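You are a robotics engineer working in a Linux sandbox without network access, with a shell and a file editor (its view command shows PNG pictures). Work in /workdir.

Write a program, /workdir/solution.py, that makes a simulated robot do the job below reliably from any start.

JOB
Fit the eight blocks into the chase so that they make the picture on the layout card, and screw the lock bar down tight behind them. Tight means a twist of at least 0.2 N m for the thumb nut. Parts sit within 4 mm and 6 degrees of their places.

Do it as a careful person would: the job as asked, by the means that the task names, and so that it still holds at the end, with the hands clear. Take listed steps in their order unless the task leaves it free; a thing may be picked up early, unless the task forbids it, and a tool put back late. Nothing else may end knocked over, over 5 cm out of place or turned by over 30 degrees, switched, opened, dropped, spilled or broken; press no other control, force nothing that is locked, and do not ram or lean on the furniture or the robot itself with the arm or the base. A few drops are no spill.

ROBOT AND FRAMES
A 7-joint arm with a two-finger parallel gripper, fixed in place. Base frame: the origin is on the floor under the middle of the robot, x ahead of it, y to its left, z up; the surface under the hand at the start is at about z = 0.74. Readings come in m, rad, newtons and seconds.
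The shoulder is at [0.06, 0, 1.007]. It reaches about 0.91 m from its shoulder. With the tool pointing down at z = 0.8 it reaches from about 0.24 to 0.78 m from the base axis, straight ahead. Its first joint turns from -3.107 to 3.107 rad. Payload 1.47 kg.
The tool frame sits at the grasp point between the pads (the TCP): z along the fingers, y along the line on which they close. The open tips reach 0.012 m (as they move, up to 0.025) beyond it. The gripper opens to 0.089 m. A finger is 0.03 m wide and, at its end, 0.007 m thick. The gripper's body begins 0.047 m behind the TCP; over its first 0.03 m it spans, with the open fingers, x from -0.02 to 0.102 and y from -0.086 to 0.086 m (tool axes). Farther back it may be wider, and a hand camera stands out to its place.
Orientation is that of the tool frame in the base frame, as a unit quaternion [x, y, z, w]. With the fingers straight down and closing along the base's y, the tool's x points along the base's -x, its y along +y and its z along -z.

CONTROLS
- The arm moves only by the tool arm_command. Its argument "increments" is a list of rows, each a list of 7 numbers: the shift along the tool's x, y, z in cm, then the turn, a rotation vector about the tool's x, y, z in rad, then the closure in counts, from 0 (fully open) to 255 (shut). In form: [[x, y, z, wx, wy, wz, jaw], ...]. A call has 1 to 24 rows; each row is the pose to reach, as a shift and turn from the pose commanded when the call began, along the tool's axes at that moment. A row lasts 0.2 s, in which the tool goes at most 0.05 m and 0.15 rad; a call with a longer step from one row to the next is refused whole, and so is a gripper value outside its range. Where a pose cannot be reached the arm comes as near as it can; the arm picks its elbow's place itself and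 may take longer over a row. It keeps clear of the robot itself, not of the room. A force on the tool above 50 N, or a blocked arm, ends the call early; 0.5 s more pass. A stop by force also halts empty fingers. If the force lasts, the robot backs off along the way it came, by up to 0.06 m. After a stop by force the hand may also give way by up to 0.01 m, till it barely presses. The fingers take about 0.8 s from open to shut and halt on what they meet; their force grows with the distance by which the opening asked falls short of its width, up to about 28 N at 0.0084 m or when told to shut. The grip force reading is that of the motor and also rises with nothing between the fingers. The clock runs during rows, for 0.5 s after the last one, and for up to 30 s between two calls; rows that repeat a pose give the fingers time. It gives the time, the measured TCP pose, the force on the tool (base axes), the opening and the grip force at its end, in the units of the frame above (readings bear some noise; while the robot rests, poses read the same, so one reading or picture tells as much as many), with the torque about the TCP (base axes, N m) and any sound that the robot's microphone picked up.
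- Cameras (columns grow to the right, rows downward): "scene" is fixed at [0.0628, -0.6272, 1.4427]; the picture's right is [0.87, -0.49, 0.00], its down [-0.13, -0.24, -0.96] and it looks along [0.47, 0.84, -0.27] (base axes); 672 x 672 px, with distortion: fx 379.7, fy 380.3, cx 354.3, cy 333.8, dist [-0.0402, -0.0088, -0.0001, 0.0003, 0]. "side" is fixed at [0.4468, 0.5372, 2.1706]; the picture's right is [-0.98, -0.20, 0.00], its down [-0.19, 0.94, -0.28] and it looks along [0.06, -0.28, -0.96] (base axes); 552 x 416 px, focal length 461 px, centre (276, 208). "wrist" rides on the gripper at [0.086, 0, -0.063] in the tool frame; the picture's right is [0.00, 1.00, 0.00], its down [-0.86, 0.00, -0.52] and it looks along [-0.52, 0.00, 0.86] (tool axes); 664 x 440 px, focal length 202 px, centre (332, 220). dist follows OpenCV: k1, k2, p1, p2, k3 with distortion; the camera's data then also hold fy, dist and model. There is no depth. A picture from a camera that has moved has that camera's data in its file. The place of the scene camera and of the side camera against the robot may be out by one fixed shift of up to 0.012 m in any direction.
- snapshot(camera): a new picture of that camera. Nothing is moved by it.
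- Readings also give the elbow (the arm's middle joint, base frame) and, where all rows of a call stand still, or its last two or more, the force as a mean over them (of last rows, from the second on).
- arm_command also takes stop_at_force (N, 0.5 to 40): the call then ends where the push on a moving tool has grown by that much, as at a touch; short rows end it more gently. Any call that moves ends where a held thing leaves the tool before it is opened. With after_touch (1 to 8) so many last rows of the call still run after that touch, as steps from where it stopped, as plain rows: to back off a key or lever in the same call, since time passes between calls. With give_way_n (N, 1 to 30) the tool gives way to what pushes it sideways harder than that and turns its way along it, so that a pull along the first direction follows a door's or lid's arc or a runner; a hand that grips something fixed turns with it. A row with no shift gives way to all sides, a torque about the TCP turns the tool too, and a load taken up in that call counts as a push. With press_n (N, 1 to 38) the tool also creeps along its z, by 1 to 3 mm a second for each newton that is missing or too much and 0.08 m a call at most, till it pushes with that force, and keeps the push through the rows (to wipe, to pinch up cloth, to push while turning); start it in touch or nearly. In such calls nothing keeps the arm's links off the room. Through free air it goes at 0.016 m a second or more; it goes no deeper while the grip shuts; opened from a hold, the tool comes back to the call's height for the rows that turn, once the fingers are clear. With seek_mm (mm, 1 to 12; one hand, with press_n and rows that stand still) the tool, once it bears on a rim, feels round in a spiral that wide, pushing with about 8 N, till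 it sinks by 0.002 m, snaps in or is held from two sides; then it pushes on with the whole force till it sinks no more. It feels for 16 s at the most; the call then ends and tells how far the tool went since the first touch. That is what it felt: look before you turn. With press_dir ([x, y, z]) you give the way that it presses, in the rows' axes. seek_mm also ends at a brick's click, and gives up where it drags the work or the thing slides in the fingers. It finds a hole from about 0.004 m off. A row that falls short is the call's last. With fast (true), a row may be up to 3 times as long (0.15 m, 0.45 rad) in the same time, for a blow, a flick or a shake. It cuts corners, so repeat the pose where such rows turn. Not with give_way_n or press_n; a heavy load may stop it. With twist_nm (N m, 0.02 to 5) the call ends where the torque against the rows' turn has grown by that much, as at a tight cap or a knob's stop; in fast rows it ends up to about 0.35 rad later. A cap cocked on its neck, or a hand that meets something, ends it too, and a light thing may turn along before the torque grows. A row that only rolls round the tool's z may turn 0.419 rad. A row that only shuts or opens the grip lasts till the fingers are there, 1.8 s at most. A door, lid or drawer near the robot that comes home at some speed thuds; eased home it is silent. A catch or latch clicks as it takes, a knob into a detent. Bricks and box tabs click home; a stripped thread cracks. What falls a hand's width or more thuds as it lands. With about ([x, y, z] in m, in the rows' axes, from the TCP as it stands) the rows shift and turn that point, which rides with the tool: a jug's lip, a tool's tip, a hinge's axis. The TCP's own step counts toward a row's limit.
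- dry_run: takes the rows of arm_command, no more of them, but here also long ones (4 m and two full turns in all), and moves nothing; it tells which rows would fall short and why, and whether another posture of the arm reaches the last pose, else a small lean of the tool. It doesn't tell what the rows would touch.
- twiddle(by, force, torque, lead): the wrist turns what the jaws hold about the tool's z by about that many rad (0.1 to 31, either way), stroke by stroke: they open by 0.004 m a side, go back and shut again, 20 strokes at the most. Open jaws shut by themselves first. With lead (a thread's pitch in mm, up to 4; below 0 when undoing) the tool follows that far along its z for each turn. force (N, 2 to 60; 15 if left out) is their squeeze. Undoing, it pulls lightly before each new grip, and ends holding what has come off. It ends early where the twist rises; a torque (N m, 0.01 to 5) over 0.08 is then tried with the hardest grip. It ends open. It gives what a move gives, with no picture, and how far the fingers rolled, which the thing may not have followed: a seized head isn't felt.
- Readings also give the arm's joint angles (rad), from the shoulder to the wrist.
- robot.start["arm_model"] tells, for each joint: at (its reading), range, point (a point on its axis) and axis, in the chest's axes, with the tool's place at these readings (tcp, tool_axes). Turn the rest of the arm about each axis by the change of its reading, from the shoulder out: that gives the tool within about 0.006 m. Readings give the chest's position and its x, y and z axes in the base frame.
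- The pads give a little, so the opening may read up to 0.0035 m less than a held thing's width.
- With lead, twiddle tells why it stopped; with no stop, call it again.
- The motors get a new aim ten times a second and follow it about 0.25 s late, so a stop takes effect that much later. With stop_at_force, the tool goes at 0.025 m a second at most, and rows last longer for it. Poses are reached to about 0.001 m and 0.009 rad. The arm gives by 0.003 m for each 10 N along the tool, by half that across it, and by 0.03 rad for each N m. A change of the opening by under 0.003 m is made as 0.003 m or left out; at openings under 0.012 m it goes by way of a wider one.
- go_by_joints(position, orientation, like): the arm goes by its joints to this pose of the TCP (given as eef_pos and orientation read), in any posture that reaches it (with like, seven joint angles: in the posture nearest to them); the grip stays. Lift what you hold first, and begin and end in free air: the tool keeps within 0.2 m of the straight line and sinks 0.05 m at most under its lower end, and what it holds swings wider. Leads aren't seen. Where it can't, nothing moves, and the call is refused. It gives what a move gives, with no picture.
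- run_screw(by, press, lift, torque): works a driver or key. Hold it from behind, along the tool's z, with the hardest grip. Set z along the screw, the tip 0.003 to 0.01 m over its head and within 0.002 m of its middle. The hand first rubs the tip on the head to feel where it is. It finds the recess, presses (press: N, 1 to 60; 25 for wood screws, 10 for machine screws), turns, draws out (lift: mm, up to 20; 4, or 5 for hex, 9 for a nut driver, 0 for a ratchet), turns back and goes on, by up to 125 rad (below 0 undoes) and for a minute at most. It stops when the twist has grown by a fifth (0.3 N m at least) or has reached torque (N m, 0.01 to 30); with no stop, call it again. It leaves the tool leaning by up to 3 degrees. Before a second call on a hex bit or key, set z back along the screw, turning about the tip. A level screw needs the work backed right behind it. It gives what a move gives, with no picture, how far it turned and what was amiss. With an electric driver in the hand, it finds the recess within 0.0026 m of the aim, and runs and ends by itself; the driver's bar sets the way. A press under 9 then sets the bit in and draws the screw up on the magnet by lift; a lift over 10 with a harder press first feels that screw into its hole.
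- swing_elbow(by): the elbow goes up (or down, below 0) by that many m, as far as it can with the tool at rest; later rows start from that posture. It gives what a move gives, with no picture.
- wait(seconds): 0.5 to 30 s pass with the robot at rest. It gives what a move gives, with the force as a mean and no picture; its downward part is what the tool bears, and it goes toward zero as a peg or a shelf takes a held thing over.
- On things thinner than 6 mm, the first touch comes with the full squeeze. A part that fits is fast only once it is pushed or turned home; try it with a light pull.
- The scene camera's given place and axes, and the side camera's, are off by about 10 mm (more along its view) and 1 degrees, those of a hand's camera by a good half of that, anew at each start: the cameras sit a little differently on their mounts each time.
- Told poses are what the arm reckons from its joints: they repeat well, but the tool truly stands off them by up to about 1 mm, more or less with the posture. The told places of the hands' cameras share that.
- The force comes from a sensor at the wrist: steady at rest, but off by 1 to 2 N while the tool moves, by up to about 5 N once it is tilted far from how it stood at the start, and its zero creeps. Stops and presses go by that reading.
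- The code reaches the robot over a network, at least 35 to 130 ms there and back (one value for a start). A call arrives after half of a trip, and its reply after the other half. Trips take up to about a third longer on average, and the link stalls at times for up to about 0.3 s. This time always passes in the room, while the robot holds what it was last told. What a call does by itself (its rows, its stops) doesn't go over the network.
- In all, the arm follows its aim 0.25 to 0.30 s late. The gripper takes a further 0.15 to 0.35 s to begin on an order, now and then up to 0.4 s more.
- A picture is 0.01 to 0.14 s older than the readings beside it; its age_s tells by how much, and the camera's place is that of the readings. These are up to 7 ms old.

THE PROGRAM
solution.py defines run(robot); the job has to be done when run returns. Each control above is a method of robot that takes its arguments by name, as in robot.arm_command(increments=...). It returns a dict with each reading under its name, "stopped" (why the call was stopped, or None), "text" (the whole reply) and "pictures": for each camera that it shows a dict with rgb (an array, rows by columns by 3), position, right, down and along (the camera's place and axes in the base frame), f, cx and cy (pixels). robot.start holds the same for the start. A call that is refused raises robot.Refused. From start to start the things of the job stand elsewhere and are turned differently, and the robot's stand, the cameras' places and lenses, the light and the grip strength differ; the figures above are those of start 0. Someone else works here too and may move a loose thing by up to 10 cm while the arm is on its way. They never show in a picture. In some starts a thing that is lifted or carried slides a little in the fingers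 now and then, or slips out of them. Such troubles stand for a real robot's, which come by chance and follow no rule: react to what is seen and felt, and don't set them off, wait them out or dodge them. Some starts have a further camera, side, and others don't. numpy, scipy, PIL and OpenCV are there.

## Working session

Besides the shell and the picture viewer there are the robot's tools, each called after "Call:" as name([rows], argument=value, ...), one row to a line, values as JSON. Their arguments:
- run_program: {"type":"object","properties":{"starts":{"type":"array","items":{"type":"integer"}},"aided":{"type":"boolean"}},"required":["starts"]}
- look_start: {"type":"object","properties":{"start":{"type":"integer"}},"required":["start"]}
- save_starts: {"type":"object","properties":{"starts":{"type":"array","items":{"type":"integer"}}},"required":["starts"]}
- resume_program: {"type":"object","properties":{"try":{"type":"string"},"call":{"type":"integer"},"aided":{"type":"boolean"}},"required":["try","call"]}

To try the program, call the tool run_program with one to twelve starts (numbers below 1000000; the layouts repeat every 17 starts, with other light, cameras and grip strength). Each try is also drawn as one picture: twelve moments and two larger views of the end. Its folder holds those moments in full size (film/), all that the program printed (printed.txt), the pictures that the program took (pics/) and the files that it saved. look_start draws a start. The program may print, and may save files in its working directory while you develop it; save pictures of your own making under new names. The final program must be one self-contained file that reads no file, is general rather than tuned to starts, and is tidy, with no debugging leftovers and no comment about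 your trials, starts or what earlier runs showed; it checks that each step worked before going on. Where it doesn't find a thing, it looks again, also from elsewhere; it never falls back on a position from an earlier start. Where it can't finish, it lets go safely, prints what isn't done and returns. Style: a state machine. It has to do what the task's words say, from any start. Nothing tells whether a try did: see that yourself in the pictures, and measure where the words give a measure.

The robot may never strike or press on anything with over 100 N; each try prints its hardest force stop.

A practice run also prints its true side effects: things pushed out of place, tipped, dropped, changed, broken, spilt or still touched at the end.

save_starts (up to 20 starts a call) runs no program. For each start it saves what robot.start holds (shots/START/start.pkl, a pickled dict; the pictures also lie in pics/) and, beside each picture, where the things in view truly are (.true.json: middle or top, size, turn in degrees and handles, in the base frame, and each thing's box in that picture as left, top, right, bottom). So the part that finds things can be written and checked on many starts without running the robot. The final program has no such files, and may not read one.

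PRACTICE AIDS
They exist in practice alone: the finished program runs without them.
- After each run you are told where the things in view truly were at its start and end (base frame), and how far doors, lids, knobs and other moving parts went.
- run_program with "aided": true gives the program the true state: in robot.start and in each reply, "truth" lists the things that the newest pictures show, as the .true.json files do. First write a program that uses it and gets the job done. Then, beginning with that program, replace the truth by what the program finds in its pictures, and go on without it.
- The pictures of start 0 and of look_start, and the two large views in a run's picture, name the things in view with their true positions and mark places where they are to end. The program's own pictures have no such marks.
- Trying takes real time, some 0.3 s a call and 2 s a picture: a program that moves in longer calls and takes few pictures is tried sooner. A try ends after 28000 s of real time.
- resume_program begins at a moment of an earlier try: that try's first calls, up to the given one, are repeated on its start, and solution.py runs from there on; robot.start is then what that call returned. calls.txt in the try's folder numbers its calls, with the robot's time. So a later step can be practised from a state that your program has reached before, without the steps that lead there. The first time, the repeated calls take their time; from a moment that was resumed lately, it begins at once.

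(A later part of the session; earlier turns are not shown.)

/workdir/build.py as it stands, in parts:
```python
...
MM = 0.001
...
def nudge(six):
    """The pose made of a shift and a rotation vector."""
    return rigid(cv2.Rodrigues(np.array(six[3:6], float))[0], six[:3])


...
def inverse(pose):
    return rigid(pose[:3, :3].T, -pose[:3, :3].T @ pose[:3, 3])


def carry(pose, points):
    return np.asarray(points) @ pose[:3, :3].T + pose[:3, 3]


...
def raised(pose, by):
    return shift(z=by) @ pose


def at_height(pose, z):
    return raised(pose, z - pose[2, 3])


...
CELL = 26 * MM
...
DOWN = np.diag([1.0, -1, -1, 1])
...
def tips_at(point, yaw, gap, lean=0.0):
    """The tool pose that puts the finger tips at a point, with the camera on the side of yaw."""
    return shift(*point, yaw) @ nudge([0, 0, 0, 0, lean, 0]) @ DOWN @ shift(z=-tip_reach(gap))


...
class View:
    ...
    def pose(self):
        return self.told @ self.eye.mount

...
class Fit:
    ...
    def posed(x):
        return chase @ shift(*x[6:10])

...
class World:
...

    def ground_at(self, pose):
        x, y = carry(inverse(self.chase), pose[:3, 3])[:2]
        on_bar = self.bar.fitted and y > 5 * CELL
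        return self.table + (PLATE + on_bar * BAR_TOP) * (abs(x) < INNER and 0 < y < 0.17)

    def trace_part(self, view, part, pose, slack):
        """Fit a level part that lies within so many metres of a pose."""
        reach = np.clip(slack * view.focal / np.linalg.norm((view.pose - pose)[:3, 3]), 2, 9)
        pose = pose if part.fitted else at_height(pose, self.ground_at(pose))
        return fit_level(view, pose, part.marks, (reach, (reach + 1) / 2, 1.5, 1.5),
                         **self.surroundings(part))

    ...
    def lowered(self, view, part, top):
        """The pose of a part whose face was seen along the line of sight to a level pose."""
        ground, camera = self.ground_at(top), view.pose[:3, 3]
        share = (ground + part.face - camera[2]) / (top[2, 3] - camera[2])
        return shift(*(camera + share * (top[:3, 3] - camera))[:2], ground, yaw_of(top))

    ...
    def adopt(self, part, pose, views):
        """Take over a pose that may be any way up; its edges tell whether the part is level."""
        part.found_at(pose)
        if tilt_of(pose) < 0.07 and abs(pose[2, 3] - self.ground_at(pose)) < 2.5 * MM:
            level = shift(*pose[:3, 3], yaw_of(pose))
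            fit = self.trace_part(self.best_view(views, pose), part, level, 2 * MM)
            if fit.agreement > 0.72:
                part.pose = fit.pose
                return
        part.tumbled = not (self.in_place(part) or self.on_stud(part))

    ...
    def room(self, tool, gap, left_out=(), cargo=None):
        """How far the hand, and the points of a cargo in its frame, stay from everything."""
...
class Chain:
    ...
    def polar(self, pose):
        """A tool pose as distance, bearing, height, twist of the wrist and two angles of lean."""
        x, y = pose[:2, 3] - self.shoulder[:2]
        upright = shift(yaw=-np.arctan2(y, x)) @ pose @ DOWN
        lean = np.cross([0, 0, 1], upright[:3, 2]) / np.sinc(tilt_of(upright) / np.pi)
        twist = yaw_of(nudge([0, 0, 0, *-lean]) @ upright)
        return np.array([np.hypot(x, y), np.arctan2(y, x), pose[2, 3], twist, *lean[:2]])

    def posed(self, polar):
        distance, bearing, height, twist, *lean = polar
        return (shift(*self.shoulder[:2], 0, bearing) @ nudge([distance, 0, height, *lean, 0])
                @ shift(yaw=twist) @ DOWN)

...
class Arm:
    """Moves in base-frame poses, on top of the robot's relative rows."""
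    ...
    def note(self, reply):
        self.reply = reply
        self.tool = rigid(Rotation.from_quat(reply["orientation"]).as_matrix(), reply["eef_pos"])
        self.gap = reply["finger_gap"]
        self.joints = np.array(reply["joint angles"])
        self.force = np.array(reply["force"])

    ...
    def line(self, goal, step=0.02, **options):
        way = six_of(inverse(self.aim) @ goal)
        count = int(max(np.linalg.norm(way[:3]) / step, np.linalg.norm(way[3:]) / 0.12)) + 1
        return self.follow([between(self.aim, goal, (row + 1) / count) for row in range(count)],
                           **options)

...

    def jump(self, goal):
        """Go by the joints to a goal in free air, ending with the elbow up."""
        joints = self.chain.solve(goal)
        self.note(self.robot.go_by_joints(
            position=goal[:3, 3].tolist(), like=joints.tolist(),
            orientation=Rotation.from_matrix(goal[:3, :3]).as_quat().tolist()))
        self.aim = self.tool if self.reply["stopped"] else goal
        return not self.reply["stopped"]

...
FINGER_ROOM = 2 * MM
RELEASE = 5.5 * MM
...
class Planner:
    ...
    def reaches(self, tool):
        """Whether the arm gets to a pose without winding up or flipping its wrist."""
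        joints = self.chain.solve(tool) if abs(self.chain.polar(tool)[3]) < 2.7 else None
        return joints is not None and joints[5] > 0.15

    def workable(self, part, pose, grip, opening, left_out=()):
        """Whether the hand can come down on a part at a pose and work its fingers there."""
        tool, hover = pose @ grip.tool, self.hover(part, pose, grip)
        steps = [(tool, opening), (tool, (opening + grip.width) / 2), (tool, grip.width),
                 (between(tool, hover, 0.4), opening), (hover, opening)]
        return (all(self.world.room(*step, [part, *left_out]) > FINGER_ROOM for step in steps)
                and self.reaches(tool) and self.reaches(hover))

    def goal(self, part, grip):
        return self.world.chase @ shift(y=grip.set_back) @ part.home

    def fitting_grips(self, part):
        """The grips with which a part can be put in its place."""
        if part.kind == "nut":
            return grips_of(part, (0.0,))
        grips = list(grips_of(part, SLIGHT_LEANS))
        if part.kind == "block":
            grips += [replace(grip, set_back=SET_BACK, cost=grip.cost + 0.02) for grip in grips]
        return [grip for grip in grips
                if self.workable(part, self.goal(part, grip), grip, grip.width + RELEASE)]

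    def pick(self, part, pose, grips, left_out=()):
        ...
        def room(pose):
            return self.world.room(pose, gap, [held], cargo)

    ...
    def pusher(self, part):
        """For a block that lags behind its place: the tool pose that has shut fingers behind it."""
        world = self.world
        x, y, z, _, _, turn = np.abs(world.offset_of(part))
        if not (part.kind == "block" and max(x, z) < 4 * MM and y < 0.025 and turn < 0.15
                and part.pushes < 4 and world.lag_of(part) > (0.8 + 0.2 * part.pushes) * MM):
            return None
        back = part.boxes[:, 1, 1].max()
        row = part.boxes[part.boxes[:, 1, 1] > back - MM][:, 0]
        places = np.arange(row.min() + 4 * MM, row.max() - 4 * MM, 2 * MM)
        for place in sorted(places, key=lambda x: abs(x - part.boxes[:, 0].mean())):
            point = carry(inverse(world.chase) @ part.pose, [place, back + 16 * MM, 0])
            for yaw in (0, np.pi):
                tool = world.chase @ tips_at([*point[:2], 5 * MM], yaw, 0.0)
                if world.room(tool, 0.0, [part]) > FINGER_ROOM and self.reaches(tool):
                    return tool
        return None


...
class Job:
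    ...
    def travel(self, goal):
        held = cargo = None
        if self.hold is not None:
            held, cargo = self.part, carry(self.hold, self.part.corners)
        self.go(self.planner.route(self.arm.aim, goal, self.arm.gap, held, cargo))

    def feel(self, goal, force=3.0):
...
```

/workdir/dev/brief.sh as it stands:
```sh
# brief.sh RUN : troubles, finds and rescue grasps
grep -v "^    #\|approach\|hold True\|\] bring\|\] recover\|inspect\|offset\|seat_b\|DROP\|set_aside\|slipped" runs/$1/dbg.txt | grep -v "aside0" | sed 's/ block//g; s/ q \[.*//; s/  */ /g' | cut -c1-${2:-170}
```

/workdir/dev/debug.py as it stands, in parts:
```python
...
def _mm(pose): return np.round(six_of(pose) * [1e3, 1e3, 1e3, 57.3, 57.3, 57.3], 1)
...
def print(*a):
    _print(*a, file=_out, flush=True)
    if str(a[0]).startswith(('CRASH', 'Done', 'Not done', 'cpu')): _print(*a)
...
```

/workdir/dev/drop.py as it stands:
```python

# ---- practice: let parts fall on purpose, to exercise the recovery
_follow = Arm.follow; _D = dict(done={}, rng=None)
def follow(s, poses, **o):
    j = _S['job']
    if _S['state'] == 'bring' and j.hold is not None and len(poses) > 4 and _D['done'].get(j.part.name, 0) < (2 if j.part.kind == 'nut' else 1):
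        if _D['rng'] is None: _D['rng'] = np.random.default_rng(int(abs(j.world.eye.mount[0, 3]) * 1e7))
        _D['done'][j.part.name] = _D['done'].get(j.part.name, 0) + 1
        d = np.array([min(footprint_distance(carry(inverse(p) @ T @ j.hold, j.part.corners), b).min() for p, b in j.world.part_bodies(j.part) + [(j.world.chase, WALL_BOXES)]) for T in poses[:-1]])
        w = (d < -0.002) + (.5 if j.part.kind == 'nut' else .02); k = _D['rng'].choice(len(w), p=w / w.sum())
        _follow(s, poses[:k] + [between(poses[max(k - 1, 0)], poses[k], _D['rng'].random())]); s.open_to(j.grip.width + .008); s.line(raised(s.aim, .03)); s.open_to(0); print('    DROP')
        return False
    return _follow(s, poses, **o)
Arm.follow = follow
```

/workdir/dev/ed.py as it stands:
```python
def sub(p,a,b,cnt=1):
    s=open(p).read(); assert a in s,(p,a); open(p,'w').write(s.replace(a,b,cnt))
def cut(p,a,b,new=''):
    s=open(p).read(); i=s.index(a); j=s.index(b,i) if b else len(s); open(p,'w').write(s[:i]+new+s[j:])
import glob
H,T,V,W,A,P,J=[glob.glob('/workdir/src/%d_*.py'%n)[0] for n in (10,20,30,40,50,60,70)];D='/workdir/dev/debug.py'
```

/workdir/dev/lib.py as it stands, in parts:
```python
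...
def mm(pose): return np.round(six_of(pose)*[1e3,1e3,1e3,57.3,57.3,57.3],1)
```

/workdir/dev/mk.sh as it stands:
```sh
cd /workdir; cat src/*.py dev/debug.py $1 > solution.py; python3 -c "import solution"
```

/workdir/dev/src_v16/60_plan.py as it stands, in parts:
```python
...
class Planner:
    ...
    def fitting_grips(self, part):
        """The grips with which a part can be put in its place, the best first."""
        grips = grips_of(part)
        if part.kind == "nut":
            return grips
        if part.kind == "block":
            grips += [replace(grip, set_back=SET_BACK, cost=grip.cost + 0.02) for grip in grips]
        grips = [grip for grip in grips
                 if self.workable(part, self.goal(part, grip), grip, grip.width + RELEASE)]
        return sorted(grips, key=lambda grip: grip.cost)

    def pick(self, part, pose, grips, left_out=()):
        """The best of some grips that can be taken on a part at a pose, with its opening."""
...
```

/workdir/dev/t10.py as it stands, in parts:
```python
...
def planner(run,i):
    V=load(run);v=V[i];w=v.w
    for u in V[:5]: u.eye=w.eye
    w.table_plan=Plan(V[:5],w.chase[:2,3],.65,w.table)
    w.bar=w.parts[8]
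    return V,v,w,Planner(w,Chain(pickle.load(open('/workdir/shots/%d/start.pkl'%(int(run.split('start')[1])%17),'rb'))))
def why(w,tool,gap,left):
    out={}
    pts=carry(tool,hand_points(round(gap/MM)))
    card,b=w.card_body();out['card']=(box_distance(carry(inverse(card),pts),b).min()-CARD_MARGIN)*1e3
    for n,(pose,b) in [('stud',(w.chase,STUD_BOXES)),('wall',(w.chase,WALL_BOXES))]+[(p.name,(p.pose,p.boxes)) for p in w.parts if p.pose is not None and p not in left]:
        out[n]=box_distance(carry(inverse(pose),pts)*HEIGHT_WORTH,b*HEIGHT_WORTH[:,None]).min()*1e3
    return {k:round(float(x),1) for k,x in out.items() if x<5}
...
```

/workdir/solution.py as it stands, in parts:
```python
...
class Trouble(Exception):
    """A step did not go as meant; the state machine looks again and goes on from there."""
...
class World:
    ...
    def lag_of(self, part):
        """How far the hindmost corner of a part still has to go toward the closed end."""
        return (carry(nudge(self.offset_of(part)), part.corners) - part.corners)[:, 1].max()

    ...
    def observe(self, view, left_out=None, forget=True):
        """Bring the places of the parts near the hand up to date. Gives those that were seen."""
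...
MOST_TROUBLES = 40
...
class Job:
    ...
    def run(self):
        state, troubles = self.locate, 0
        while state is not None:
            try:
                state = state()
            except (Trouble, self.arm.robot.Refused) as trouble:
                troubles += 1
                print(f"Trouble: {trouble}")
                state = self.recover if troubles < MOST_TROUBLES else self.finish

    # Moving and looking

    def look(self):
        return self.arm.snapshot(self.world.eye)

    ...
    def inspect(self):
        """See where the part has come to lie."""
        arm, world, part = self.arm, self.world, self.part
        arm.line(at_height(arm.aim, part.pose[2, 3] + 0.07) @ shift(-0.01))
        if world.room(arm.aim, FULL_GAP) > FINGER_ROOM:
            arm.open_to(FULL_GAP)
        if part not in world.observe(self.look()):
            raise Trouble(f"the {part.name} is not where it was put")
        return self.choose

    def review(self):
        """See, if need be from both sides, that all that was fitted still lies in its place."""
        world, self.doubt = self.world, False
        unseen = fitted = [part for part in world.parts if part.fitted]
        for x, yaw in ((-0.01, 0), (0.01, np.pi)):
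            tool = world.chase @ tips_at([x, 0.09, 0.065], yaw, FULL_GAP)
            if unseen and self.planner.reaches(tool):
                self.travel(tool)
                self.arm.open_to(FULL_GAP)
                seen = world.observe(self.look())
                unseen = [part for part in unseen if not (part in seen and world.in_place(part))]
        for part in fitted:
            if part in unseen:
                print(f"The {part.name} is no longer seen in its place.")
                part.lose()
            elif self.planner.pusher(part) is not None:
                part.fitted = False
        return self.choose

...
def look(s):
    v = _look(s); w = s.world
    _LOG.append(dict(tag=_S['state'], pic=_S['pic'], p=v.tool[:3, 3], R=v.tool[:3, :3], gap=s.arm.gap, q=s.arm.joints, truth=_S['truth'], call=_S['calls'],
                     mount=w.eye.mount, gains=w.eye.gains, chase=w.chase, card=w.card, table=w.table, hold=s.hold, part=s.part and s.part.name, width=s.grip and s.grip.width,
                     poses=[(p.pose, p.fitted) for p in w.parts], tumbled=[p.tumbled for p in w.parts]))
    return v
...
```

```bash
cd /workdir/dev && cat > t11.py <<'EOF'
from t10 import *
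V,v,w,pl=planner('017_start27',-1)
for i in range(118,142):
    v=V[i];z=v.w.parts[5]
    t=[t for t in v.truth if t['name']==z.name]
    print(i,v.tag,v.l['part'][:6],z.fitted,z.pose is not None and mm(inverse(w.chase@z.home)@z.pose)[[0,1,2,5]], t and (carry(inverse(w.chase@z.home),t[0]['centre'])*1e3).round(1))
V,v,w,pl=planner('017_start33',162);p=w.parts[7];print(v.tag,mm(inverse(w.chase@p.home)@p.pose),mm(inverse(w.chase)@w.card))
back=p.boxes[:,1,1].max()
for place in np.arange(-35,36,14)*MM:
    point = carry(inverse(w.chase) @ p.pose, [place, back + 16 * MM, 0])
    for yaw in (0,np.pi):
        t=w.chase @ tips_at([*point[:2], 5 * MM], yaw, 0.0);print((point*1e3).round(),round(yaw),why(w,t,0,[p]),pl.reaches(t))
EOF
python3 t11.py
```

```text
118 bring zigzag False [ 23.8  27.1   0.  -29.5] [-0.8  2.1 45.8]
119 inspect zigzag False [-0.4 -1.6  0.2 -0.1] [-0.3 -0.1 11.8]
120 approach large  True [-0.4 -1.2  0.1  0. ] [-0.3 -0.1 11.8]
121 grasp large  True [-0.4 -1.2  0.1  0. ] [-0.3 -0.1 11.8]
122 grasp large  True [-0.4 -1.2  0.1  0. ] [-0.3 -0.1 11.8]
123 hunt large  True [-0.4 -1.2  0.1  0. ] [-0.3 -0.1 11.8]
124 hunt large  True [ 0.8 -1.1  0.1  0.1] [-0.3 -0.1 11.8]
125 hunt large  True [ 0.5 -1.4  0.  -0.1] [-0.3 -0.1 11.8]
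126 hunt large  True [ 0.7 -0.4 -0.1 -0. ] [-0.3 -0.1 11.8]
127 approach large  True [-0.3 -0.5  0.1 -0.1] [-0.3 -0.1 11.8]
128 set_aside large  True [-0.3 -0.5  0.1 -0.1] [-0.3 -0.1 11.8]
129 review large  True [ 1.2 -1.4  0.1 -0.2] [-0.3 -0.1 11.8]
130 approach large  True [-1.1 -0.6 -0.1  0. ] [-0.3 -0.1 11.8]
131 grasp large  True [ 1.3 -1.4 -0.1 -0.2] [-0.3 -0.1 11.8]
132 grasp large  True [ 1.3 -1.4 -0.1 -0.2] [-0.3 -0.1 11.8]
133 bring large  True [ 1.3 -1.4 -0.1 -0.2] [-0.3 -0.1 11.8]
134 inspect large  True [ 1.3 -1.4 -0.1 -0.2] [-0.1  5.  11.8]
135 approach hook b True [-0.9  3.4 -0.1  0.4] [-0.1  5.  11.8]
136 grasp hook b True [-0.9  3.4 -0.1  0.4] [-0.1  5.  11.8]
137 grasp hook b True [-0.9  3.4 -0.1  0.4] [-0.1  5.  11.8]
138 set_aside hook b True [-0.9  3.4 -0.1  0.4] [-0.1  5.  11.8]
139 approach hook b True [-0.9  3.4 -0.1  0.4] [-0.1  5.  11.8]
140 grasp hook b True [-0.9  3.4 -0.1  0.4] [-0.1  5.  11.8]
141 grasp hook b True [-0.9  3.4 -0.1  0.4] [-0.1  5.  11.8]
grasp [-1.1 17.8  0.2  0.   0.  -0.4] [  4.2 185.3 -10.    0.   -0.   -0.5]
[-62. 164.   0.] 0 {'card': -0.8, 'stud': -0.3, 'wall': -6.6} True
[-62. 164.   0.] 3 {'card': -0.8, 'stud': -0.3, 'wall': -6.6} True
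[-48. 164.   0.] 0 {'card': -0.8, 'stud': -0.8, 'wall': 2.9} True
[-48. 164.   0.] 3 {'card': -0.8, 'stud': -0.8, 'wall': 2.9} True
[-34. 164.   0.] 0 {'card': -0.8, 'stud': -0.7} True
[-34. 164.   0.] 3 {'card': -0.8, 'stud': -0.7} True
[-20. 163.   0.] 0 {'card': -0.8} True
[-20. 163.   0.] 3 {'card': -0.8} True
[ -6. 163.   0.] 0 {'card': -0.8} True
[ -6. 163.   0.] 3 {'card': -0.8} True
[  8. 163.   0.] 0 {'card': -0.8} True
[  8. 163.   0.] 3 {'card': -0.8} True
```

```bash
cd /workdir && sed -n 222,253p runs/017_start27/dbg.txt | cut -c1-170; tail -20 runs/017_start27/printed.txt | cut -c1-200
```

```text
[962s #669 v121] grasp large square block w52 back0 aside0 tumbled0 [ 0.  17.1 35. ] yaw 90 lean -0 tilt 0 q [ 2.4 -0.8 -1.4  2.6 -1.   1.  -0.1]
    #671 arm_ [-333.8 -155.8   26.2   -0.1    0.1 -176.2] F[-0.2 -0.8  1.3] gap 65.5 
[978s #687 v123] bring large square block  
    DROP
Trouble: the large square block slipped out of the fingers
[985s #691 v123] recover large square block  
[986s #693 v123] hunt large square block  
    tumble large square block share 0.79 tilt 11 [407.6 149.7 758. ] true [408. 151. 758.] 10 chase [-121.2   75.3   -3. ]
[1012s #711 v127] approach large square block  
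[1026s #720 v128] grasp large square block w52 back0 aside1 tumbled1 [ 0.  -0.9 35. ] yaw 90 lean -0 tilt 11 q [ 2.1 -0.5 -1.5  2.5 -0.9  1.   0.2]
    #722 arm_ [-166.5  -29.6   31.9  -12.6   -5.9  130.9] F[-0.4 -0.7  1.2] gap 66.0 
[1036s #725 v128] set_aside large square block  
    hold True change [-0.  -0.  -0.9  0.7  0.   0. ]
    #729 arm_ [-204.6  -22.8   -9.6   -0.1   -0.1   15.5] F[-0.3 -0.3  1. ] gap 51.6 TOUCH
[1046s #731 v129] review large square block  
[1056s #739 v130] approach large square block  
[1062s #742 v131] grasp large square block w52 back0 aside0 tumbled0 [ 0.  17.1 35. ] yaw 90 lean -0 tilt 0 q [ 2.2 -0.5 -1.7  2.4 -0.7  0.8  0.5]
    #744 arm_ [-209.2   -5.9   25.2    0.     0.2  105.6] F[ 0.1 -0.6  1.1] gap 65.5 
[1075s #754 v133] bring large square block  
    hold True change [-0.   0.9 -1.6  3.9  0.  -0. ]
[1078s #758 v134] seat_block large square block  q [ 1.8 -0.5 -1.8  2.3 -0.7  0.8  0.3]
    #760 arm_ [ 2.9  2.3 13.   0.1 -0.2  0.1] F[-0.2 -0.5  0.8] gap 51.6 
    #761 arm_ [-1.4  2.3 12.7  0.1 -0.2  0.1] F[ 0.4 -0.4  0.7] gap 51.6 
    #762 arm_ [-1.4  2.5  2.1  0.1 -0.2  0.1] F[ 0.3 -0.6  0.4] gap 51.6 
    #763 arm_ [-1.  -1.8  3.1  0.3 -0.1 -0.1] F[0.1 0.5 0.5] gap 51.6 TOUCH
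    #764 arm_ [-1.4 -1.4  1.9 -0.2 -0.1 -0. ] F[ 1.7 -0.4  0.5] gap 51.6 
    #765 arm_ [ 0.6 -0.7  2.8 -0.   0.2 -0.3] F[-0.8 -0.4  1.1] gap 51.6 TOUCH
    #766 arm_ [ 0.4 -1.8  3.4  0.2  0.3 -0.3] F[-0.7  3.9  1.2] gap 51.6 
    #767 arm_ [ 0.4 -1.7  1.2  0.1  0.3 -0.3] F[0.1 1.8 0.7] gap 51.6 TOUCH
[1094s #769 v134] inspect large square block  
    offset [ 0.9 -0.6  0.1  0.   0.  -0.1]
[1100s #777 v135] approach hook block  
Not done: the hook block is not in its place; the lock bar is not in its place; the left thumb nut is not in its place; the right thumb nut is not in its place
cpu 107 views 255
```

```bash
cd /workdir && cat > dev/sw.py <<'EOF'

def run(robot):
    arm = Arm(robot); c = arm.chain
    arm.line(at_height(arm.aim, 1.12))
    for d, like in ((0.36, [1.2, -0.5, -1.8, 2.3, -0.7, 0.8, 0.3]), (0.45, [-.8, 0.4, 1.2, 2., -0.5, 0.8, 0.]), (0.3, [1.4, -0.8, -1.4, 2.6, -1., 1., -0.1])):
        g = c.posed([d, -0.3, 0.95, 0, 0, 0])
        try:
            arm.note(robot.go_by_joints(position=raised(g, .17)[:3, 3].tolist(), like=like, orientation=Rotation.from_matrix(g[:3, :3]).as_quat().tolist()))
        except Exception as e: _print(e); continue
        arm.aim = arm.tool; arm.line(g)
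        _print(np.round(arm.joints, 2).tolist(), arm.reply['elbow'], arm.reply['clock'])
        arm.note(robot.swing_elbow(by=0.3))
        _print(' ->', np.round(arm.joints, 2).tolist(), arm.reply['elbow'], arm.reply['clock'], _mm(inverse(g) @ arm.tool), arm.reply['stopped'], arm.reply['text'][:100])
        arm.line(raised(g, .17))
EOF
sh dev/mk.sh dev/sw.py
```

```text
(no output)
```

Call:
run_program(starts=[27], aided=true)

```text
start 27: the program ran to its end; ended at 27 s after 13 calls; force stops 0; side effects: none; picture: runs/018_start27/film.png
truly, at the start (base frame, m): hook block middle [0.389, -0.254, 0.752], turned 126.0 degrees; large square block middle [0.25, 0.27, 0.752], turned 17.0 degrees; zigzag block middle [0.547, -0.13, 0.752], turned 34.0 degrees; branch block middle [0.302, 0.187, 0.752], turned -105.0 degrees; long block middle [0.498, 0.301, 0.752], turned -157.0 degrees; corner block middle [0.48, 0.207, 0.752], turned 77.0 degrees; short block middle [0.311, -0.119, 0.752], turned 173.0 degrees; small square block middle [0.483, -0.201, 0.752], turned 62.0 degrees; lock bar middle [0.552, -0.337, 0.757], turned 15.0 degrees; thumb nut middle [0.622, 0.329, 0.751], turned 87.0 degrees; thumb nut middle [0.436, 0.435, 0.751], turned 94.0 degrees
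truly, at the end (base frame, m): hook block middle [0.389, -0.254, 0.752], turned 126.0 degrees; large square block middle [0.25, 0.27, 0.752], turned 17.0 degrees; zigzag block middle [0.547, -0.13, 0.752], turned 34.0 degrees; branch block middle [0.302, 0.187, 0.752], turned -105.0 degrees; long block middle [0.498, 0.301, 0.752], turned -157.0 degrees; corner block middle [0.48, 0.207, 0.752], turned 77.0 degrees; short block middle [0.311, -0.119, 0.752], turned 173.0 degrees; small square block middle [0.483, -0.201, 0.752], turned 62.0 degrees; lock bar middle [0.552, -0.337, 0.757], turned 15.0 degrees; thumb nut middle [0.622, 0.329, 0.751], turned 87.0 degrees; thumb nut middle [0.436, 0.435, 0.751], turned 94.0 degrees
[0.99, -0.85, -1.06, 2.39, -0.74, 1.34, 0.63] [-0.013, -0.1939, 1.2203] 6.8
 -> [0.23, -0.4, -0.49, 2.44, -0.21, 1.07, 0.18] [-0.0039, -0.041, 1.2949] 8.4 [-0.1  0.1 -0.3  0.1 -0.1  0.1] None clock: 8.4
eef_pos: [0.4038, -0.1064, 0.9503]
orientation: [0.989, -0.15, -0.001, -0.001]
force: [-0
[-0.87, -0.05, 0.56, 2.14, 0.04, 1.04, -0.03] [0.0999, -0.0041, 1.3021] 15.3
 -> [-0.87, -0.06, 0.56, 2.14, 0.04, 1.04, -0.03] [0.0987, -0.003, 1.3019] 16.2 [-0.9  0.3  0.1  0.   0.  -0.1] None clock: 16.2
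eef_pos: [0.489, -0.133, 0.9499]
orientation: [0.989, -0.149, 0.0, 0.0]
force: [0.0, 0.3
[0.47, -0.75, -0.66, 2.59, -0.46, 1.22, 0.42] [-0.0759, -0.1052, 1.2499] 23.6
 -> [0.1, -0.62, -0.36, 2.61, -0.22, 1.13, 0.2] [-0.068, -0.0312, 1.2741] 24.8 [ 0.9  0.1 -0.4  0.   0.1  0.1] None clock: 24.8
eef_pos: [0.3474, -0.089, 0.9504]
orientation: [0.989, -0.15, 0.001, 0.0]
force: [0.0, -
```

```bash
cd /workdir && cp -r src dev/src_v17 && cd dev && cat > e.py <<'EOF'
from ed import *
sub(A,'''    def jump(self, goal):''','''    def raise_elbow(self):
        """Undo the elbow's drift to one side: the arm's small errors depend on its posture."""
        if abs(self.joints[2]) > 0.7:
            self.note(self.robot.swing_elbow(by=0.3))

    def jump(self, goal):''')
sub(J,'''            held, cargo = self.part, carry(self.hold, self.part.corners)
''','''            held, cargo = self.part, carry(self.hold, self.part.corners)
        self.arm.raise_elbow()
''')
sub(W,'''        pose = pose if part.fitted else at_height(pose, self.ground_at(pose))
''','''        pose = at_height(pose, self.ground_at(part, pose))
''')
sub(W,'''    def ground_at(self, pose):
        x, y = carry(inverse(self.chase), pose[:3, 3])[:2]
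        on_bar = self.bar.fitted and y > 5 * CELL
''','''    def ground_at(self, part, pose):
        """The height at which a part stands level at some place."""
        x, y = carry(inverse(self.chase), pose[:3, 3])[:2]
        on_bar = self.bar.fitted and part.kind == "nut" and y > 5 * CELL
''')
sub(W,'self.ground_at(top)','self.ground_at(part, top)')
sub(W,'self.ground_at(pose)) < 2.5','self.ground_at(part, pose)) < 2.5')
sub(P,'''        return [grip for grip in grips
                if self.workable(part, self.goal(part, grip), grip, grip.width + RELEASE)]
''','''        grips = [grip for grip in grips
                 if self.workable(part, self.goal(part, grip), grip, grip.width + MM)]
        return [grip for grip in grips
                if self.workable(part, self.goal(part, grip), grip, grip.width + RELEASE)] or grips
''')
cut(P,'''        for place in sorted(places, key''',None,'''        places = sorted(places, key=lambda x: abs(x - part.boxes[:, 0].mean()))
        for place, yaw in itertools.product(places, np.radians([0, 180, -90])):
            behind = back + (16 + 2.5 * abs(np.sin(yaw))) * MM
            point = carry(inverse(world.chase) @ part.pose, [place, behind, 0])
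            tool = world.chase @ tips_at([*point[:2], 5 * MM], yaw, 0.0)
            if world.room(tool, 0.0, [part]) > FINGER_ROOM and self.reaches(tool):
                return tool
        return None
''')
EOF
python3 e.py; grep -n "ground_at\|trace_part" ../src/*.py; cat > t11.py <<'EOF'
from t10 import *
V,v,w,pl=planner('017_start33',162);p=w.parts[7];t=pl.pusher(p);print(mm(inverse(w.chase)@t@DOWN),why(w,t,0,[]))
V,v,w,pl=planner('017_start27',136);p=w.parts[5];t=pl.pusher(p);print(mm(inverse(w.chase)@t@DOWN),why(w,t,0,[]),len(pl.fitting_grips(w.parts[7])))
EOF
python3 t11.py
```

```text
../src/40_world.py:112:    def ground_at(self, part, pose):
../src/40_world.py:118:    def trace_part(self, view, part, pose, slack):
../src/40_world.py:121:        pose = at_height(pose, self.ground_at(part, pose))
../src/40_world.py:139:                    fit = self.trace_part(view, owner, self.lowered(view, part, top), 4 * MM)
../src/40_world.py:158:        ground, camera = self.ground_at(part, top), view.pose[:3, 3]
../src/40_world.py:178:                fits = [self.trace_part(view, part, part.pose, slack * MM) for slack in (1.5, 4)]
../src/40_world.py:191:        if tilt_of(pose) < 0.07 and abs(pose[2, 3] - self.ground_at(part, pose)) < 2.5 * MM:
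../src/40_world.py:193:            fit = self.trace_part(self.best_view(views, pose), part, level, 2 * MM)
../src/70_job.py:250:            fit = world.trace_part(self.look(), part, part.pose, 2 * MM)
../src/70_job.py:259:            part.pose = world.trace_part(self.look(), part, fit.pose, 2 * MM).poseTraceback (most recent call last):
  File "/workdir/dev/t11.py", line 2, in <module>
    V,v,w,pl=planner('017_start33',162);p=w.parts[7];t=pl.pusher(p);print(mm(inverse(w.chase)@t@DOWN),why(w,t,0,[]))
                                                                             ~~~~~~~~~~~~~~~~^~
ValueError: matmul: Input operand 1 does not have enough dimensions (has 0, gufunc core with signature (n?,k),(k,m?)->(n?,m?) requires 1)
```

```bash
cd /workdir/dev && cat > t11.py <<'EOF'
from t10 import *
V,v,w,pl=planner('017_start33',162);p=w.parts[7]
for yaw in (-90,90):
    t=w.chase@tips_at([-.01,.166,.005],np.radians(yaw),0);print(why(w,t,0,[p]),pl.reaches(t),pl.chain.polar(t)[3])
for roll in (.08,.12,.16,.2,.3):
    t=w.chase@nudge([-.01,.164+.017*roll,.005,roll,0,0])@tips_at([0,0,0],0,0);print(roll,why(w,t,0,[]),w.room(t,0,[p]),pl.reaches(t))
EOF
python3 t11.py
```

```text
{} False -3.1002423066724933
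{'card': -36.5} True 0.04135034691729992
0.08 {'card': 4.9, 'hook block': 3.8} 0.004945241899899093 True
0.12 {'hook block': 3.7} 0.006243021823466366 True
0.16 {'hook block': 3.7} 0.00582715883055035 True
0.2 {'hook block': 3.7} 0.005413972026651892 True
0.3 {'hook block': 2.9} 0.0043970378300560164 True
```

```bash
cd /workdir/dev && cat > e.py <<'EOF'
from ed import *
cut(P,'''        for place, yaw in itertools.product(places''',None,'''        for place, lean, yaw in itertools.product(places, (0, 0.12, 0.24), (0, np.pi)):
            x, y, _ = carry(inverse(world.chase) @ part.pose, [place, back + 16 * MM, 0])
            tool = (world.chase @ nudge([x, y + 17 * MM * lean, 5 * MM, lean, 0, 0])
                    @ tips_at([0, 0, 0], yaw, 0.0))
            if world.room(tool, 0.0, [part]) > FINGER_ROOM and self.reaches(tool):
                return tool
        return None
''')
sub(J,'''            raise Trouble(f"the {part.name} is not where it was put")
''','''            raise Trouble(f"the {part.name} is not where it was put")
        self.doubt |= any(other.fitted and world.lag_of(other) > 2 * MM for other in seen
                          if other.kind == "block")
''')
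sub(J,'''        if part not in world.observe(self.look()):
            raise Trouble(f"the {part.name} is not where''','''        seen = world.observe(self.look())
        if part not in seen:
            raise Trouble(f"the {part.name} is not where''')
sub(J,'''        state, troubles = self.locate, 0
''','''        state, troubles = self.locate, []
''')
sub(J,'''                troubles += 1
                print(f"Trouble: {trouble}")
                state = self.recover if troubles < MOST_TROUBLES else self.finish
''','''                print(f"Trouble: {trouble}")
                troubles.append(str(trouble))
                hopeless = len(troubles) > MOST_TROUBLES or troubles.count(troubles[-1]) > 10
                state = self.finish if hopeless else self.recover
''')
EOF
python3 e.py; cat > t11.py <<'EOF'
from t10 import *
V,v,w,pl=planner('017_start33',162);p=w.parts[7];t=pl.pusher(p);print(mm(inverse(w.chase)@t@DOWN),why(w,t,0,[]))
V,v,w,pl=planner('017_start27',136);p=w.parts[5];t=pl.pusher(p);print(mm(inverse(w.chase)@t@DOWN),why(w,t,0,[]),len(pl.fitting_grips(w.parts[7])))
EOF
python3 t11.py; sed -e "s/_D\['done'\].get(j.part.name, 0) < (2 if j.part.kind == 'nut' else 1)/_D['done'].get(j.part.name, 0) < dict(nut=3, bar=2, block=0)[j.part.kind]/" drop.py > drop2.py; cd ..; sh dev/mk.sh dev/drop2.py; grep -c "nut=3" solution.py
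```

```text
[-23.5 162.7  29.2   6.9   0.   -0. ] {'stud': 2.5, 'hook block': 3.1}
[-28.  123.2  29.4   0.    0.    0. ] {'zigzag block': 3.2} 0
1
```

Call:
run_program(starts=[33,27,20,24], aided=true)

```text
start 33: the program ran to its end; ended at 1559 s after 1235 calls; force stops 0; side effects: none; picture: runs/019_start33/film.png
truly, at the start (base frame, m): hook block middle [0.526, 0.082, 0.752], turned 120.0 degrees; large square block middle [0.12, 0.481, 0.752], turned 56.0 degrees; zigzag block middle [0.525, 0.245, 0.752], turned 86.0 degrees; branch block middle [0.187, 0.369, 0.752], turned -2.0 degrees; long block middle [0.138, 0.591, 0.752], turned -101.0 degrees; corner block middle [0.278, 0.449, 0.752], turned -58.0 degrees; short block middle [0.439, 0.196, 0.752], turned -115.0 degrees; small square block middle [0.466, 0.139, 0.752], turned 68.0 degrees; lock bar middle [0.778, 0.115, 0.757], turned 159.0 degrees; thumb nut middle [0.005, 0.715, 0.751], turned -119.0 degrees; thumb nut middle [0.23, 0.645, 0.751], turned -119.0 degrees; layout card middle [0.508, 0.509, 0.873], turned -38.0 degrees
truly, at the end (base frame, m): hook block middle [0.374, 0.387, 0.762], turned -38.0 degrees; large square block middle [0.426, 0.347, 0.762], turned -38.0 degrees; zigzag block middle [0.358, 0.367, 0.762], turned -38.0 degrees; branch block middle [0.383, 0.315, 0.762], turned -38.0 degrees; long block middle [0.333, 0.337, 0.762], turned -38.0 degrees; corner block middle [0.377, 0.287, 0.762], turned -38.0 degrees; short block middle [0.307, 0.325, 0.762], turned -38.0 degrees; small square block middle [0.338, 0.301, 0.762], turned -38.0 degrees; lock bar middle [0.423, 0.407, 0.767], turned -38.0 degrees; thumb nut middle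 [0.341, 0.509, 0.751], turned -56.0 degrees; thumb nut middle [0.23, 0.645, 0.751], turned -119.0 degrees; layout card middle [0.514, 0.513, 0.873], turned -39.0 degrees
Not done: the left thumb nut is not in its place; the right thumb nut is not in its place
cpu 100 views 179

start 27: the program ran to its end; ended at 1071 s after 748 calls; force stops 0; side effects: none; picture: runs/019_start27/film.png
truly, at the start (base frame, m): hook block middle [0.389, -0.254, 0.752], turned 126.0 degrees; large square block middle [0.25, 0.27, 0.752], turned 17.0 degrees; zigzag block middle [0.547, -0.13, 0.752], turned 34.0 degrees; branch block middle [0.302, 0.187, 0.752], turned -105.0 degrees; long block middle [0.498, 0.301, 0.752], turned -157.0 degrees; corner block middle [0.48, 0.207, 0.752], turned 77.0 degrees; short block middle [0.311, -0.119, 0.752], turned 173.0 degrees; small square block middle [0.483, -0.201, 0.752], turned 62.0 degrees; lock bar middle [0.552, -0.337, 0.757], turned 15.0 degrees; thumb nut middle [0.622, 0.329, 0.751], turned 87.0 degrees; thumb nut middle [0.436, 0.435, 0.751], turned 94.0 degrees
truly, at the end (base frame, m): hook block middle [0.458, 0.061, 0.762], turned -76.0 degrees; large square block middle [0.474, -0.002, 0.762], turned -76.0 degrees; zigzag block middle [0.433, 0.055, 0.762], turned -76.0 degrees; branch block middle [0.42, -0.002, 0.762], turned -76.0 degrees; long block middle [0.395, 0.047, 0.762], turned -76.0 degrees; corner block middle [0.399, -0.02, 0.762], turned -76.0 degrees; short block middle [0.367, 0.054, 0.762], turned -76.0 degrees; small square block middle [0.377, 0.015, 0.762], turned -76.0 degrees; lock bar middle [0.547, 0.023, 0.766], turned -52.0 degrees; thumb nut middle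 [0.622, 0.329, 0.751], turned 87.0 degrees; thumb nut middle [0.436, 0.435, 0.751], turned 94.0 degrees; layout card middle [0.743, 0.075, 0.873], turned -88.0 degrees
Not done: the lock bar is not in its place; the left thumb nut is not in its place; the right thumb nut is not in its place
cpu 80 views 130

start 20: the program ran to its end; ended at 904 s after 719 calls; force stops 0; side effects: none; picture: runs/019_start20/film.png
truly, at the start (base frame, m): hook block middle [0.458, 0.152, 0.752], turned 10.0 degrees; large square block middle [-0.031, 0.513, 0.752], turned 64.0 degrees; zigzag block middle [0.482, 0.41, 0.752], turned 24.0 degrees; branch block middle [0.162, 0.419, 0.752], turned -126.0 degrees; long block middle [0.084, 0.586, 0.752], turned -86.0 degrees; corner block middle [0.106, 0.479, 0.752], turned 111.0 degrees; short block middle [0.298, 0.209, 0.752], turned -135.0 degrees; small square block middle [0.357, 0.189, 0.752], turned 3.0 degrees; lock bar middle [0.674, 0.109, 0.757], turned 174.0 degrees; thumb nut middle [0.17, 0.664, 0.751], turned 139.0 degrees; thumb nut middle [-0.006, 0.627, 0.751], turned 1.0 degrees
truly, at the end (base frame, m): hook block middle [0.308, 0.418, 0.762], turned -44.0 degrees; large square block middle [0.355, 0.374, 0.762], turned -45.0 degrees; zigzag block middle [0.29, 0.4, 0.762], turned -44.0 degrees; branch block middle [0.31, 0.346, 0.762], turned -44.0 degrees; long block middle [0.263, 0.374, 0.762], turned -44.0 degrees; corner block middle [0.301, 0.319, 0.762], turned -44.0 degrees; short block middle [0.236, 0.364, 0.762], turned -44.0 degrees; small square block middle [0.264, 0.337, 0.762], turned -44.0 degrees; lock bar middle [0.497, 0.402, 0.757], turned -75.0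 degrees; thumb nut middle [0.17, 0.664, 0.751], turned 139.0 degrees; thumb nut middle [-0.006, 0.627, 0.751], turned 1.0 degrees; layout card middle [0.584, 0.549, 0.873], turned -42.0 degrees
Not done: the lock bar is not in its place; the left thumb nut is not in its place; the right thumb nut is not in its place
cpu 63 views 112

start 24: the program ran to its end; ended at 1359 s after 1189 calls; force stops 0; side effects: none; picture: runs/019_start24/film.png
truly, at the start (base frame, m): hook block middle [0.294, -0.481, 0.752], turned 46.0 degrees; large square block middle [0.414, 0.144, 0.752], turned -27.0 degrees; zigzag block middle [0.532, -0.379, 0.752], turned -37.0 degrees; branch block middle [0.349, 0.043, 0.752], turned -71.0 degrees; long block middle [0.514, 0.052, 0.752], turned 152.0 degrees; corner block middle [0.488, -0.043, 0.752], turned -71.0 degrees; short block middle [0.376, -0.36, 0.752], turned 152.0 degrees; small square block middle [0.408, -0.435, 0.752], turned -51.0 degrees; lock bar middle [0.348, -0.608, 0.757], turned 9.0 degrees; thumb nut middle [0.575, -0.173, 0.751], turned 42.0 degrees; thumb nut middle [0.589, 0.335, 0.751], turned 60.0 degrees
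truly, at the end (base frame, m): hook block middle [0.486, -0.157, 0.762], turned -97.0 degrees; large square block middle [0.478, -0.221, 0.762], turned -97.0 degrees; zigzag block middle [0.46, -0.154, 0.762], turned -97.0 degrees; branch block middle [0.428, -0.202, 0.762], turned -97.0 degrees; long block middle [0.421, -0.148, 0.762], turned -97.0 degrees; corner block middle [0.401, -0.211, 0.762], turned -97.0 degrees; short block middle [0.398, -0.132, 0.762], turned -97.0 degrees; small square block middle [0.393, -0.17, 0.762], turned -97.0 degrees; lock bar middle [0.583, -0.216, 0.758], turned -72.0 degrees; thumb nut middle [0.576, -0.173, 0.751], turned 43.0 degrees; thumb nut middle [0.589, 0.335, 0.751], turned 60.0 degrees; layout card middle [0.778, -0.285, 0.873], turned -114.0 degrees
Not done: the lock bar is not in its place; the left thumb nut is not in its place; the right thumb nut is not in its place
cpu 145 views 155
```

```bash
cd /workdir && for s in 33 27 20 24; do echo == $s; sh dev/brief.sh 019_start$s 150 | awk '{k=$0; sub(/^\[[^]]*\]/,"",k); if (c[k]++<3) print}' | tail -n +4 | head -36; done
```

```text
== 33
Trouble: the short has been moved
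[76s #62 v12] hunt short 
 tumble short share 0.45 tilt 1 [364. 167.7 752.1] true [364. 168. 752.] 0 chase [102.2 -75.5 -9.4]
[108s #90 v16] review short 
Trouble: the branch caught on a neighbour
Trouble: the branch caught on a neighbour
[359s #308 v42] review branch 
[381s #325 v44] push_home corner 
[572s #478 v63] hunt hook 
 tumble hook share 0.66 tilt 0 [501.1 153.8 751.8] true [501. 154. 752.] 0 chase [218.7 -1.7 -9.8]
[597s #496 v67] review hook 
[645s #532 v72] hunt hook 
 tumble hook share 0.69 tilt 0 [492.7 147. 751.9] true [493. 147. 752.] 0 chase [216.3 -12.1 -9.7]
[678s #560 v76] review hook 
[755s #622 v83] push_home hook 
[783s #639 v84] review lock bar 
[831s #669 v89] hunt lock bar 
 tumble lock bar share 0.53 tilt 1 [384. 364.2 790.2] true [384. 364. 790.] 0 chase [-3.5 96.5 22.7]
[857s #684 v94] grasp lock bar w12 back0 aside1 tumbled1 [ 0. 0. 44.] yaw -0 lean -0 tilt 1
[878s #695 v95] review lock bar 
[917s #720 v100] hunt lock bar 
 tumble lock bar share 0.94 tilt 20 [337.2 460.8 772.2] true [336. 460. 772.] 16 chase [-91.2 133.2 7. ]
[957s #747 v105] grasp lock bar w12 back0 aside1 tumbled1 [ 0. 0. 44.] yaw 180 lean -0 tilt 20
 hold False change [0. 0. 0. 0. 0. 0.]
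[981s #763 v106] review lock bar 
[1040s #800 v114] grasp left thumb nut w26 back0 aside1 tumbled0 [ 4.3 2.5 32.5] yaw -150 lean -11 tilt 12
[1095s #850 v120] hunt left thumb nut 
 tumble left thumb nut share 0.68 tilt 70 [331.3 500.1 751.8] true [331. 500. 751.] 70 chase [-122.9 156.2 -2.8]
[1129s #875 v125] grasp left thumb nut w26 back0 aside1 tumbled1 [ 21.9 -21.9 8. ] yaw 135 lean -90 tilt 29
Trouble: the fingers did not shut on the left thumb nut
[1139s #881 v125] hunt left thumb nut 
 tumble left thumb nut share 0.69 tilt 67 [335.4 503.9 752. ] true [335. 504. 751.] 70 chase [-122.3 161.9 -3.1]
Trouble: the fingers cannot get at the left thumb nut
[1176s #911 v129] hunt left thumb nut 
 tumble left thumb nut share 0.57 tilt 66 [335.5 504.4 752.3] true [335. 504. 751.] 70 chase [-122.5 162.5 -3.1]
[1216s #947 v134] grasp left thumb nut w26 back0 aside1 tumbled1 [29.9 8. 11.2] yaw -165 lean -90 tilt 33
== 27
[149s #107 v23] hunt corner 
 tumble corner share 0.81 tilt 23 [462.2 99.5 770.2] true [463. 99. 771.] 24 chase [-65.9 116.5 10. ]
[185s #130 v28] grasp corner w52 back0 aside1 tumbled1 [11.1 0. 35. ] yaw -0 lean -0 tilt 23
[204s #141 v29] review corner 
[367s #266 v50] push_home zigzag 
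[419s #307 v55] hunt large square 
 tumble large square share 0.83 tilt 0 [294.1 315.1 751.2] true [294. 316. 752.] 0 chase [-310.6 3.7 -9.8]
[440s #320 v59] review large square 
[534s #394 v70] push_home hook 
[557s #406 v71] review lock bar 
[584s #425 v75] hunt lock bar 
 tumble lock bar share 1.11 tilt 15 [546.8 23.3 765.9] true [547. 23. 766.] 13 chase [ 34.7 172.3 0.6]
[618s #448 v80] grasp lock bar w12 back0 aside1 tumbled1 [ 0. 0. 44.] yaw 180 lean -0 tilt 15
Trouble: the fingers met something on the way down to the lock bar
[625s #452 v80] hunt lock bar 
 tumble lock bar share 1.08 tilt 15 [546.6 23.4 766.1] true [547. 23. 766.] 13 chase [ 34.6 172. 0.9]
[669s #484 v85] grasp lock bar w12 back0 aside1 tumbled1 [ 0. 0. 44.] yaw 180 lean -0 tilt 15
Trouble: the fingers met something on the way down to the lock bar
[675s #488 v85] hunt lock bar 
 tumble lock bar share 1.08 tilt 16 [546.8 23.7 766.3] true [547. 23. 766.] 13 chase [ 34.5 172. 1.2]
[712s #510 v90] grasp lock bar w12 back0 aside1 tumbled1 [ 0. 0. 44.] yaw 180 lean -0 tilt 16
Trouble: the fingers met something on the way down to the lock bar
 tumble lock bar share 1.09 tilt 14 [546.3 23.7 765.9] true [547. 23. 766.] 13 chase [ 34.2 171.9 0.5]
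[760s #541 v95] grasp lock bar w12 back0 aside1 tumbled1 [ 0. 0. 44.] yaw 180 lean -0 tilt 14
 tumble lock bar share 1.08 tilt 15 [546.5 23.9 766. ] true [547. 23. 766.] 13 chase [ 34.1 172. 0.8]
[801s #563 v100] grasp lock bar w12 back0 aside1 tumbled1 [-2. 0. 44.] yaw 180 lean -0 tilt 15
 tumble lock bar share 1.08 tilt 15 [546.8 23.4 766.4] true [547. 23. 766.] 13 chase [ 34.6 172.2 1.1]
[844s #589 v105] grasp lock bar w12 back0 aside1 tumbled1 [ 2. 0. 44.] yaw 180 lean -0 tilt 15
 tumble lock bar share 1.09 tilt 15 [546.5 23.6 766. ] true [547. 23. 766.] 13 chase [ 34.3 172. 0.7]
[883s #614 v110] grasp lock bar w12 back0 aside1 tumbled1 [ 0. 0. 44.] yaw -0 lean -0 tilt 15
 tumble lock bar share 1.08 tilt 14 [546.6 23.5 766. ] true [547. 23. 766.] 13 chase [ 34.4 172.1 0.6]
[927s #644 v115] grasp lock bar w12 back0 aside1 tumbled1 [ 2. 0. 44.] yaw -0 lean -0 tilt 14
 tumble lock bar share 1.07 tilt 14 [546.8 23.4 765.8] true [547. 23. 766.] 13 chase [ 34.5 172.3 0.5]
[974s #679 v120] grasp lock bar w12 back0 aside1 tumbled1 [ 0. 0. 44.] yaw -0 lean -0 tilt 14
 tumble lock bar share 1.07 tilt 14 [546.6 23.3 766.1] true [547. 23. 766.] 13 chase [ 34.5 172.2 0.7]
[1019s #718 v125] grasp lock bar w12 back0 aside1 tumbled1 [-4. 0. 44.] yaw 180 lean -0 tilt 14
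== 20
[236s #172 v32] review branch 
The corner is no longer seen in its place.
[249s #179 v34] hunt corner 
 tumble corner share 0.73 tilt 2 [301.1 320.7 762. ] true [301. 321. 762.] 0 chase [37.6 27.7 0.9]
[276s #202 v38] push_home corner 
[396s #303 v49] push_home zigzag 
[414s #314 v50] review large square 
[512s #392 v62] push_home hook 
[531s #404 v63] review lock bar 
[579s #438 v68] hunt lock bar 
 tumble lock bar share 0.71 tilt 90 [496.6 402.1 757.3] true [497. 402. 757.] 90 chase [111.7 208.1 2.2]
Trouble: the fingers cannot get at the lock bar
[610s #458 v72] hunt lock bar 
 tumble lock bar share 0.72 tilt 91 [496.5 402.4 757.2] true [497. 402. 757.] 90 chase [111.4 208.1 2.3]
Trouble: the fingers cannot get at the lock bar
[634s #477 v76] hunt lock bar 
 tumble lock bar share 0.84 tilt 90 [496.7 401.9 757.2] true [497. 402. 757.] 90 chase [111.9 208. 2.1]
Trouble: the fingers cannot get at the lock bar
 tumble lock bar share 0.73 tilt 90 [496.4 402.4 757.2] true [497. 402. 757.] 90 chase [111.5 208.1 2.1]
 tumble lock bar share 0.84 tilt 90 [496.6 402.4 757.3] true [497. 402. 757.] 90 chase [111.6 208.3 2.1]
 tumble lock bar share 0.73 tilt 90 [496.6 401.6 757.3] true [497. 402. 757.] 90 chase [112. 207.7 2.2]
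 tumble lock bar share 0.83 tilt 90 [496.6 402.3 757.4] true [497. 402. 757.] 90 chase [111.6 208.2 2.3]
 tumble lock bar share 0.73 tilt 90 [496.6 401.9 757.3] true [497. 402. 757.] 90 chase [111.8 207.9 2.3]
 tumble lock bar share 0.83 tilt 89 [496.8 402.3 757.6] true [497. 402. 757.] 90 chase [111.7 208.4 2.3]
 tumble lock bar share 0.72 tilt 90 [496.6 402.3 757.4] true [497. 402. 757.] 90 chase [111.6 208.2 2.2]
 tumble lock bar share 0.84 tilt 90 [496.7 402. 757.1] true [497. 402. 757.] 90 chase [111.8 208. 2. ]
[898s #717 v112] finish lock bar 
Not done: the lock bar is not in its place; the left thumb nut is not in its place; the right thumb nut is not in its place
cpu 63 views 112
CHASE 0.25469 0.32755 0.75015 -0.77644
== 24
Trouble: the zigzag is not where it was put
[373s #356 v43] hunt zigzag 
 tumble zigzag share 0.61 tilt 8 [ 476.2 -144.9 767.7] true [ 476. -145. 767.] 9 chase [-37.4 92.4 6.2]
[411s #385 v48] grasp zigzag w52 back0 aside1 tumbled1 [13. 17. 35.] yaw 90 lean -0 tilt 7
[432s #401 v49] review zigzag 
The corner is no longer seen in its place.
The long is no longer seen in its place.
The branch is no longer seen in its place.
[453s #419 v51] hunt corner 
 tumble corner share 0.68 tilt 1 [ 403.4 -212.5 762. ] true [ 404. -212. 762.] 0 chase [40.2 28.3 0.4]
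[490s #449 v56] grasp branch w78 back0 aside1 tumbled0 [ 0. 13.1 28.8] yaw 90 lean -0 tilt 0
[522s #480 v60] grasp long w78 back0 aside1 tumbled0 [ 0. 2. 28.8] yaw 90 lean -0 tilt 0
[547s #500 v63] push_home corner 
[607s #548 v69] review branch 
The corner is no longer seen in its place.
[623s #560 v71] hunt corner 
 tumble corner share 0.72 tilt 2 [ 402.9 -210.6 762.4] true [ 403. -210. 762.] 0 chase [38.3 27.4 0.9]
[647s #584 v75] push_home corner 
[778s #706 v89] hunt large square 
 tumble large square share 0.81 tilt 1 [425.4 137.3 751.8] true [425. 138. 752.] 0 chase [-309.7 7.4 -9.7]
[810s #736 v93] review large square 
[928s #837 v105] push_home hook 
[954s #855 v106] review lock bar 
[1000s #895 v111] hunt lock bar 
 tumble lock bar share 0.95 tilt 117 [ 582.8 -216.7 759.3] true [ 583. -216. 758.] 117 chase [ 30. 191.4 11.9]
Trouble: the fingers cannot get at the lock bar
[1038s #924 v115] hunt lock bar 
 tumble lock bar share 0.80 tilt 117 [ 582.8 -216.4 759.4] true [ 583. -216. 758.] 117 chase [ 29.7 191.4 12.2]
Trouble: the fingers cannot get at the lock bar
[1071s #953 v119] hunt lock bar 
 tumble lock bar share 0.90 tilt 117 [ 582.8 -216.7 759.4] true [ 583. -216. 758.] 117 chase [ 30. 191.4 12. ]
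Trouble: the fingers cannot get at the lock bar
 tumble lock bar share 0.81 tilt 117 [ 582.8 -216.3 759.5] true [ 583. -216. 758.] 117 chase [ 29.6 191.4 12.2]
 tumble lock bar share 0.91 tilt 117 [ 582.7 -216.5 759.2] true [ 583. -216. 758.] 117 chase [ 29.8 191.3 11.8]
 tumble lock bar share 0.80 tilt 117 [ 582.9 -216.4 759.4] true [ 583. -216. 758.] 117 chase [ 29.6 191.5 12.1]
 tumble lock bar share 0.91 tilt 116 [ 582.8 -216.3 759.2] true [ 583. -216. 758.] 117 chase [ 29.6 191.3 11.6]
```

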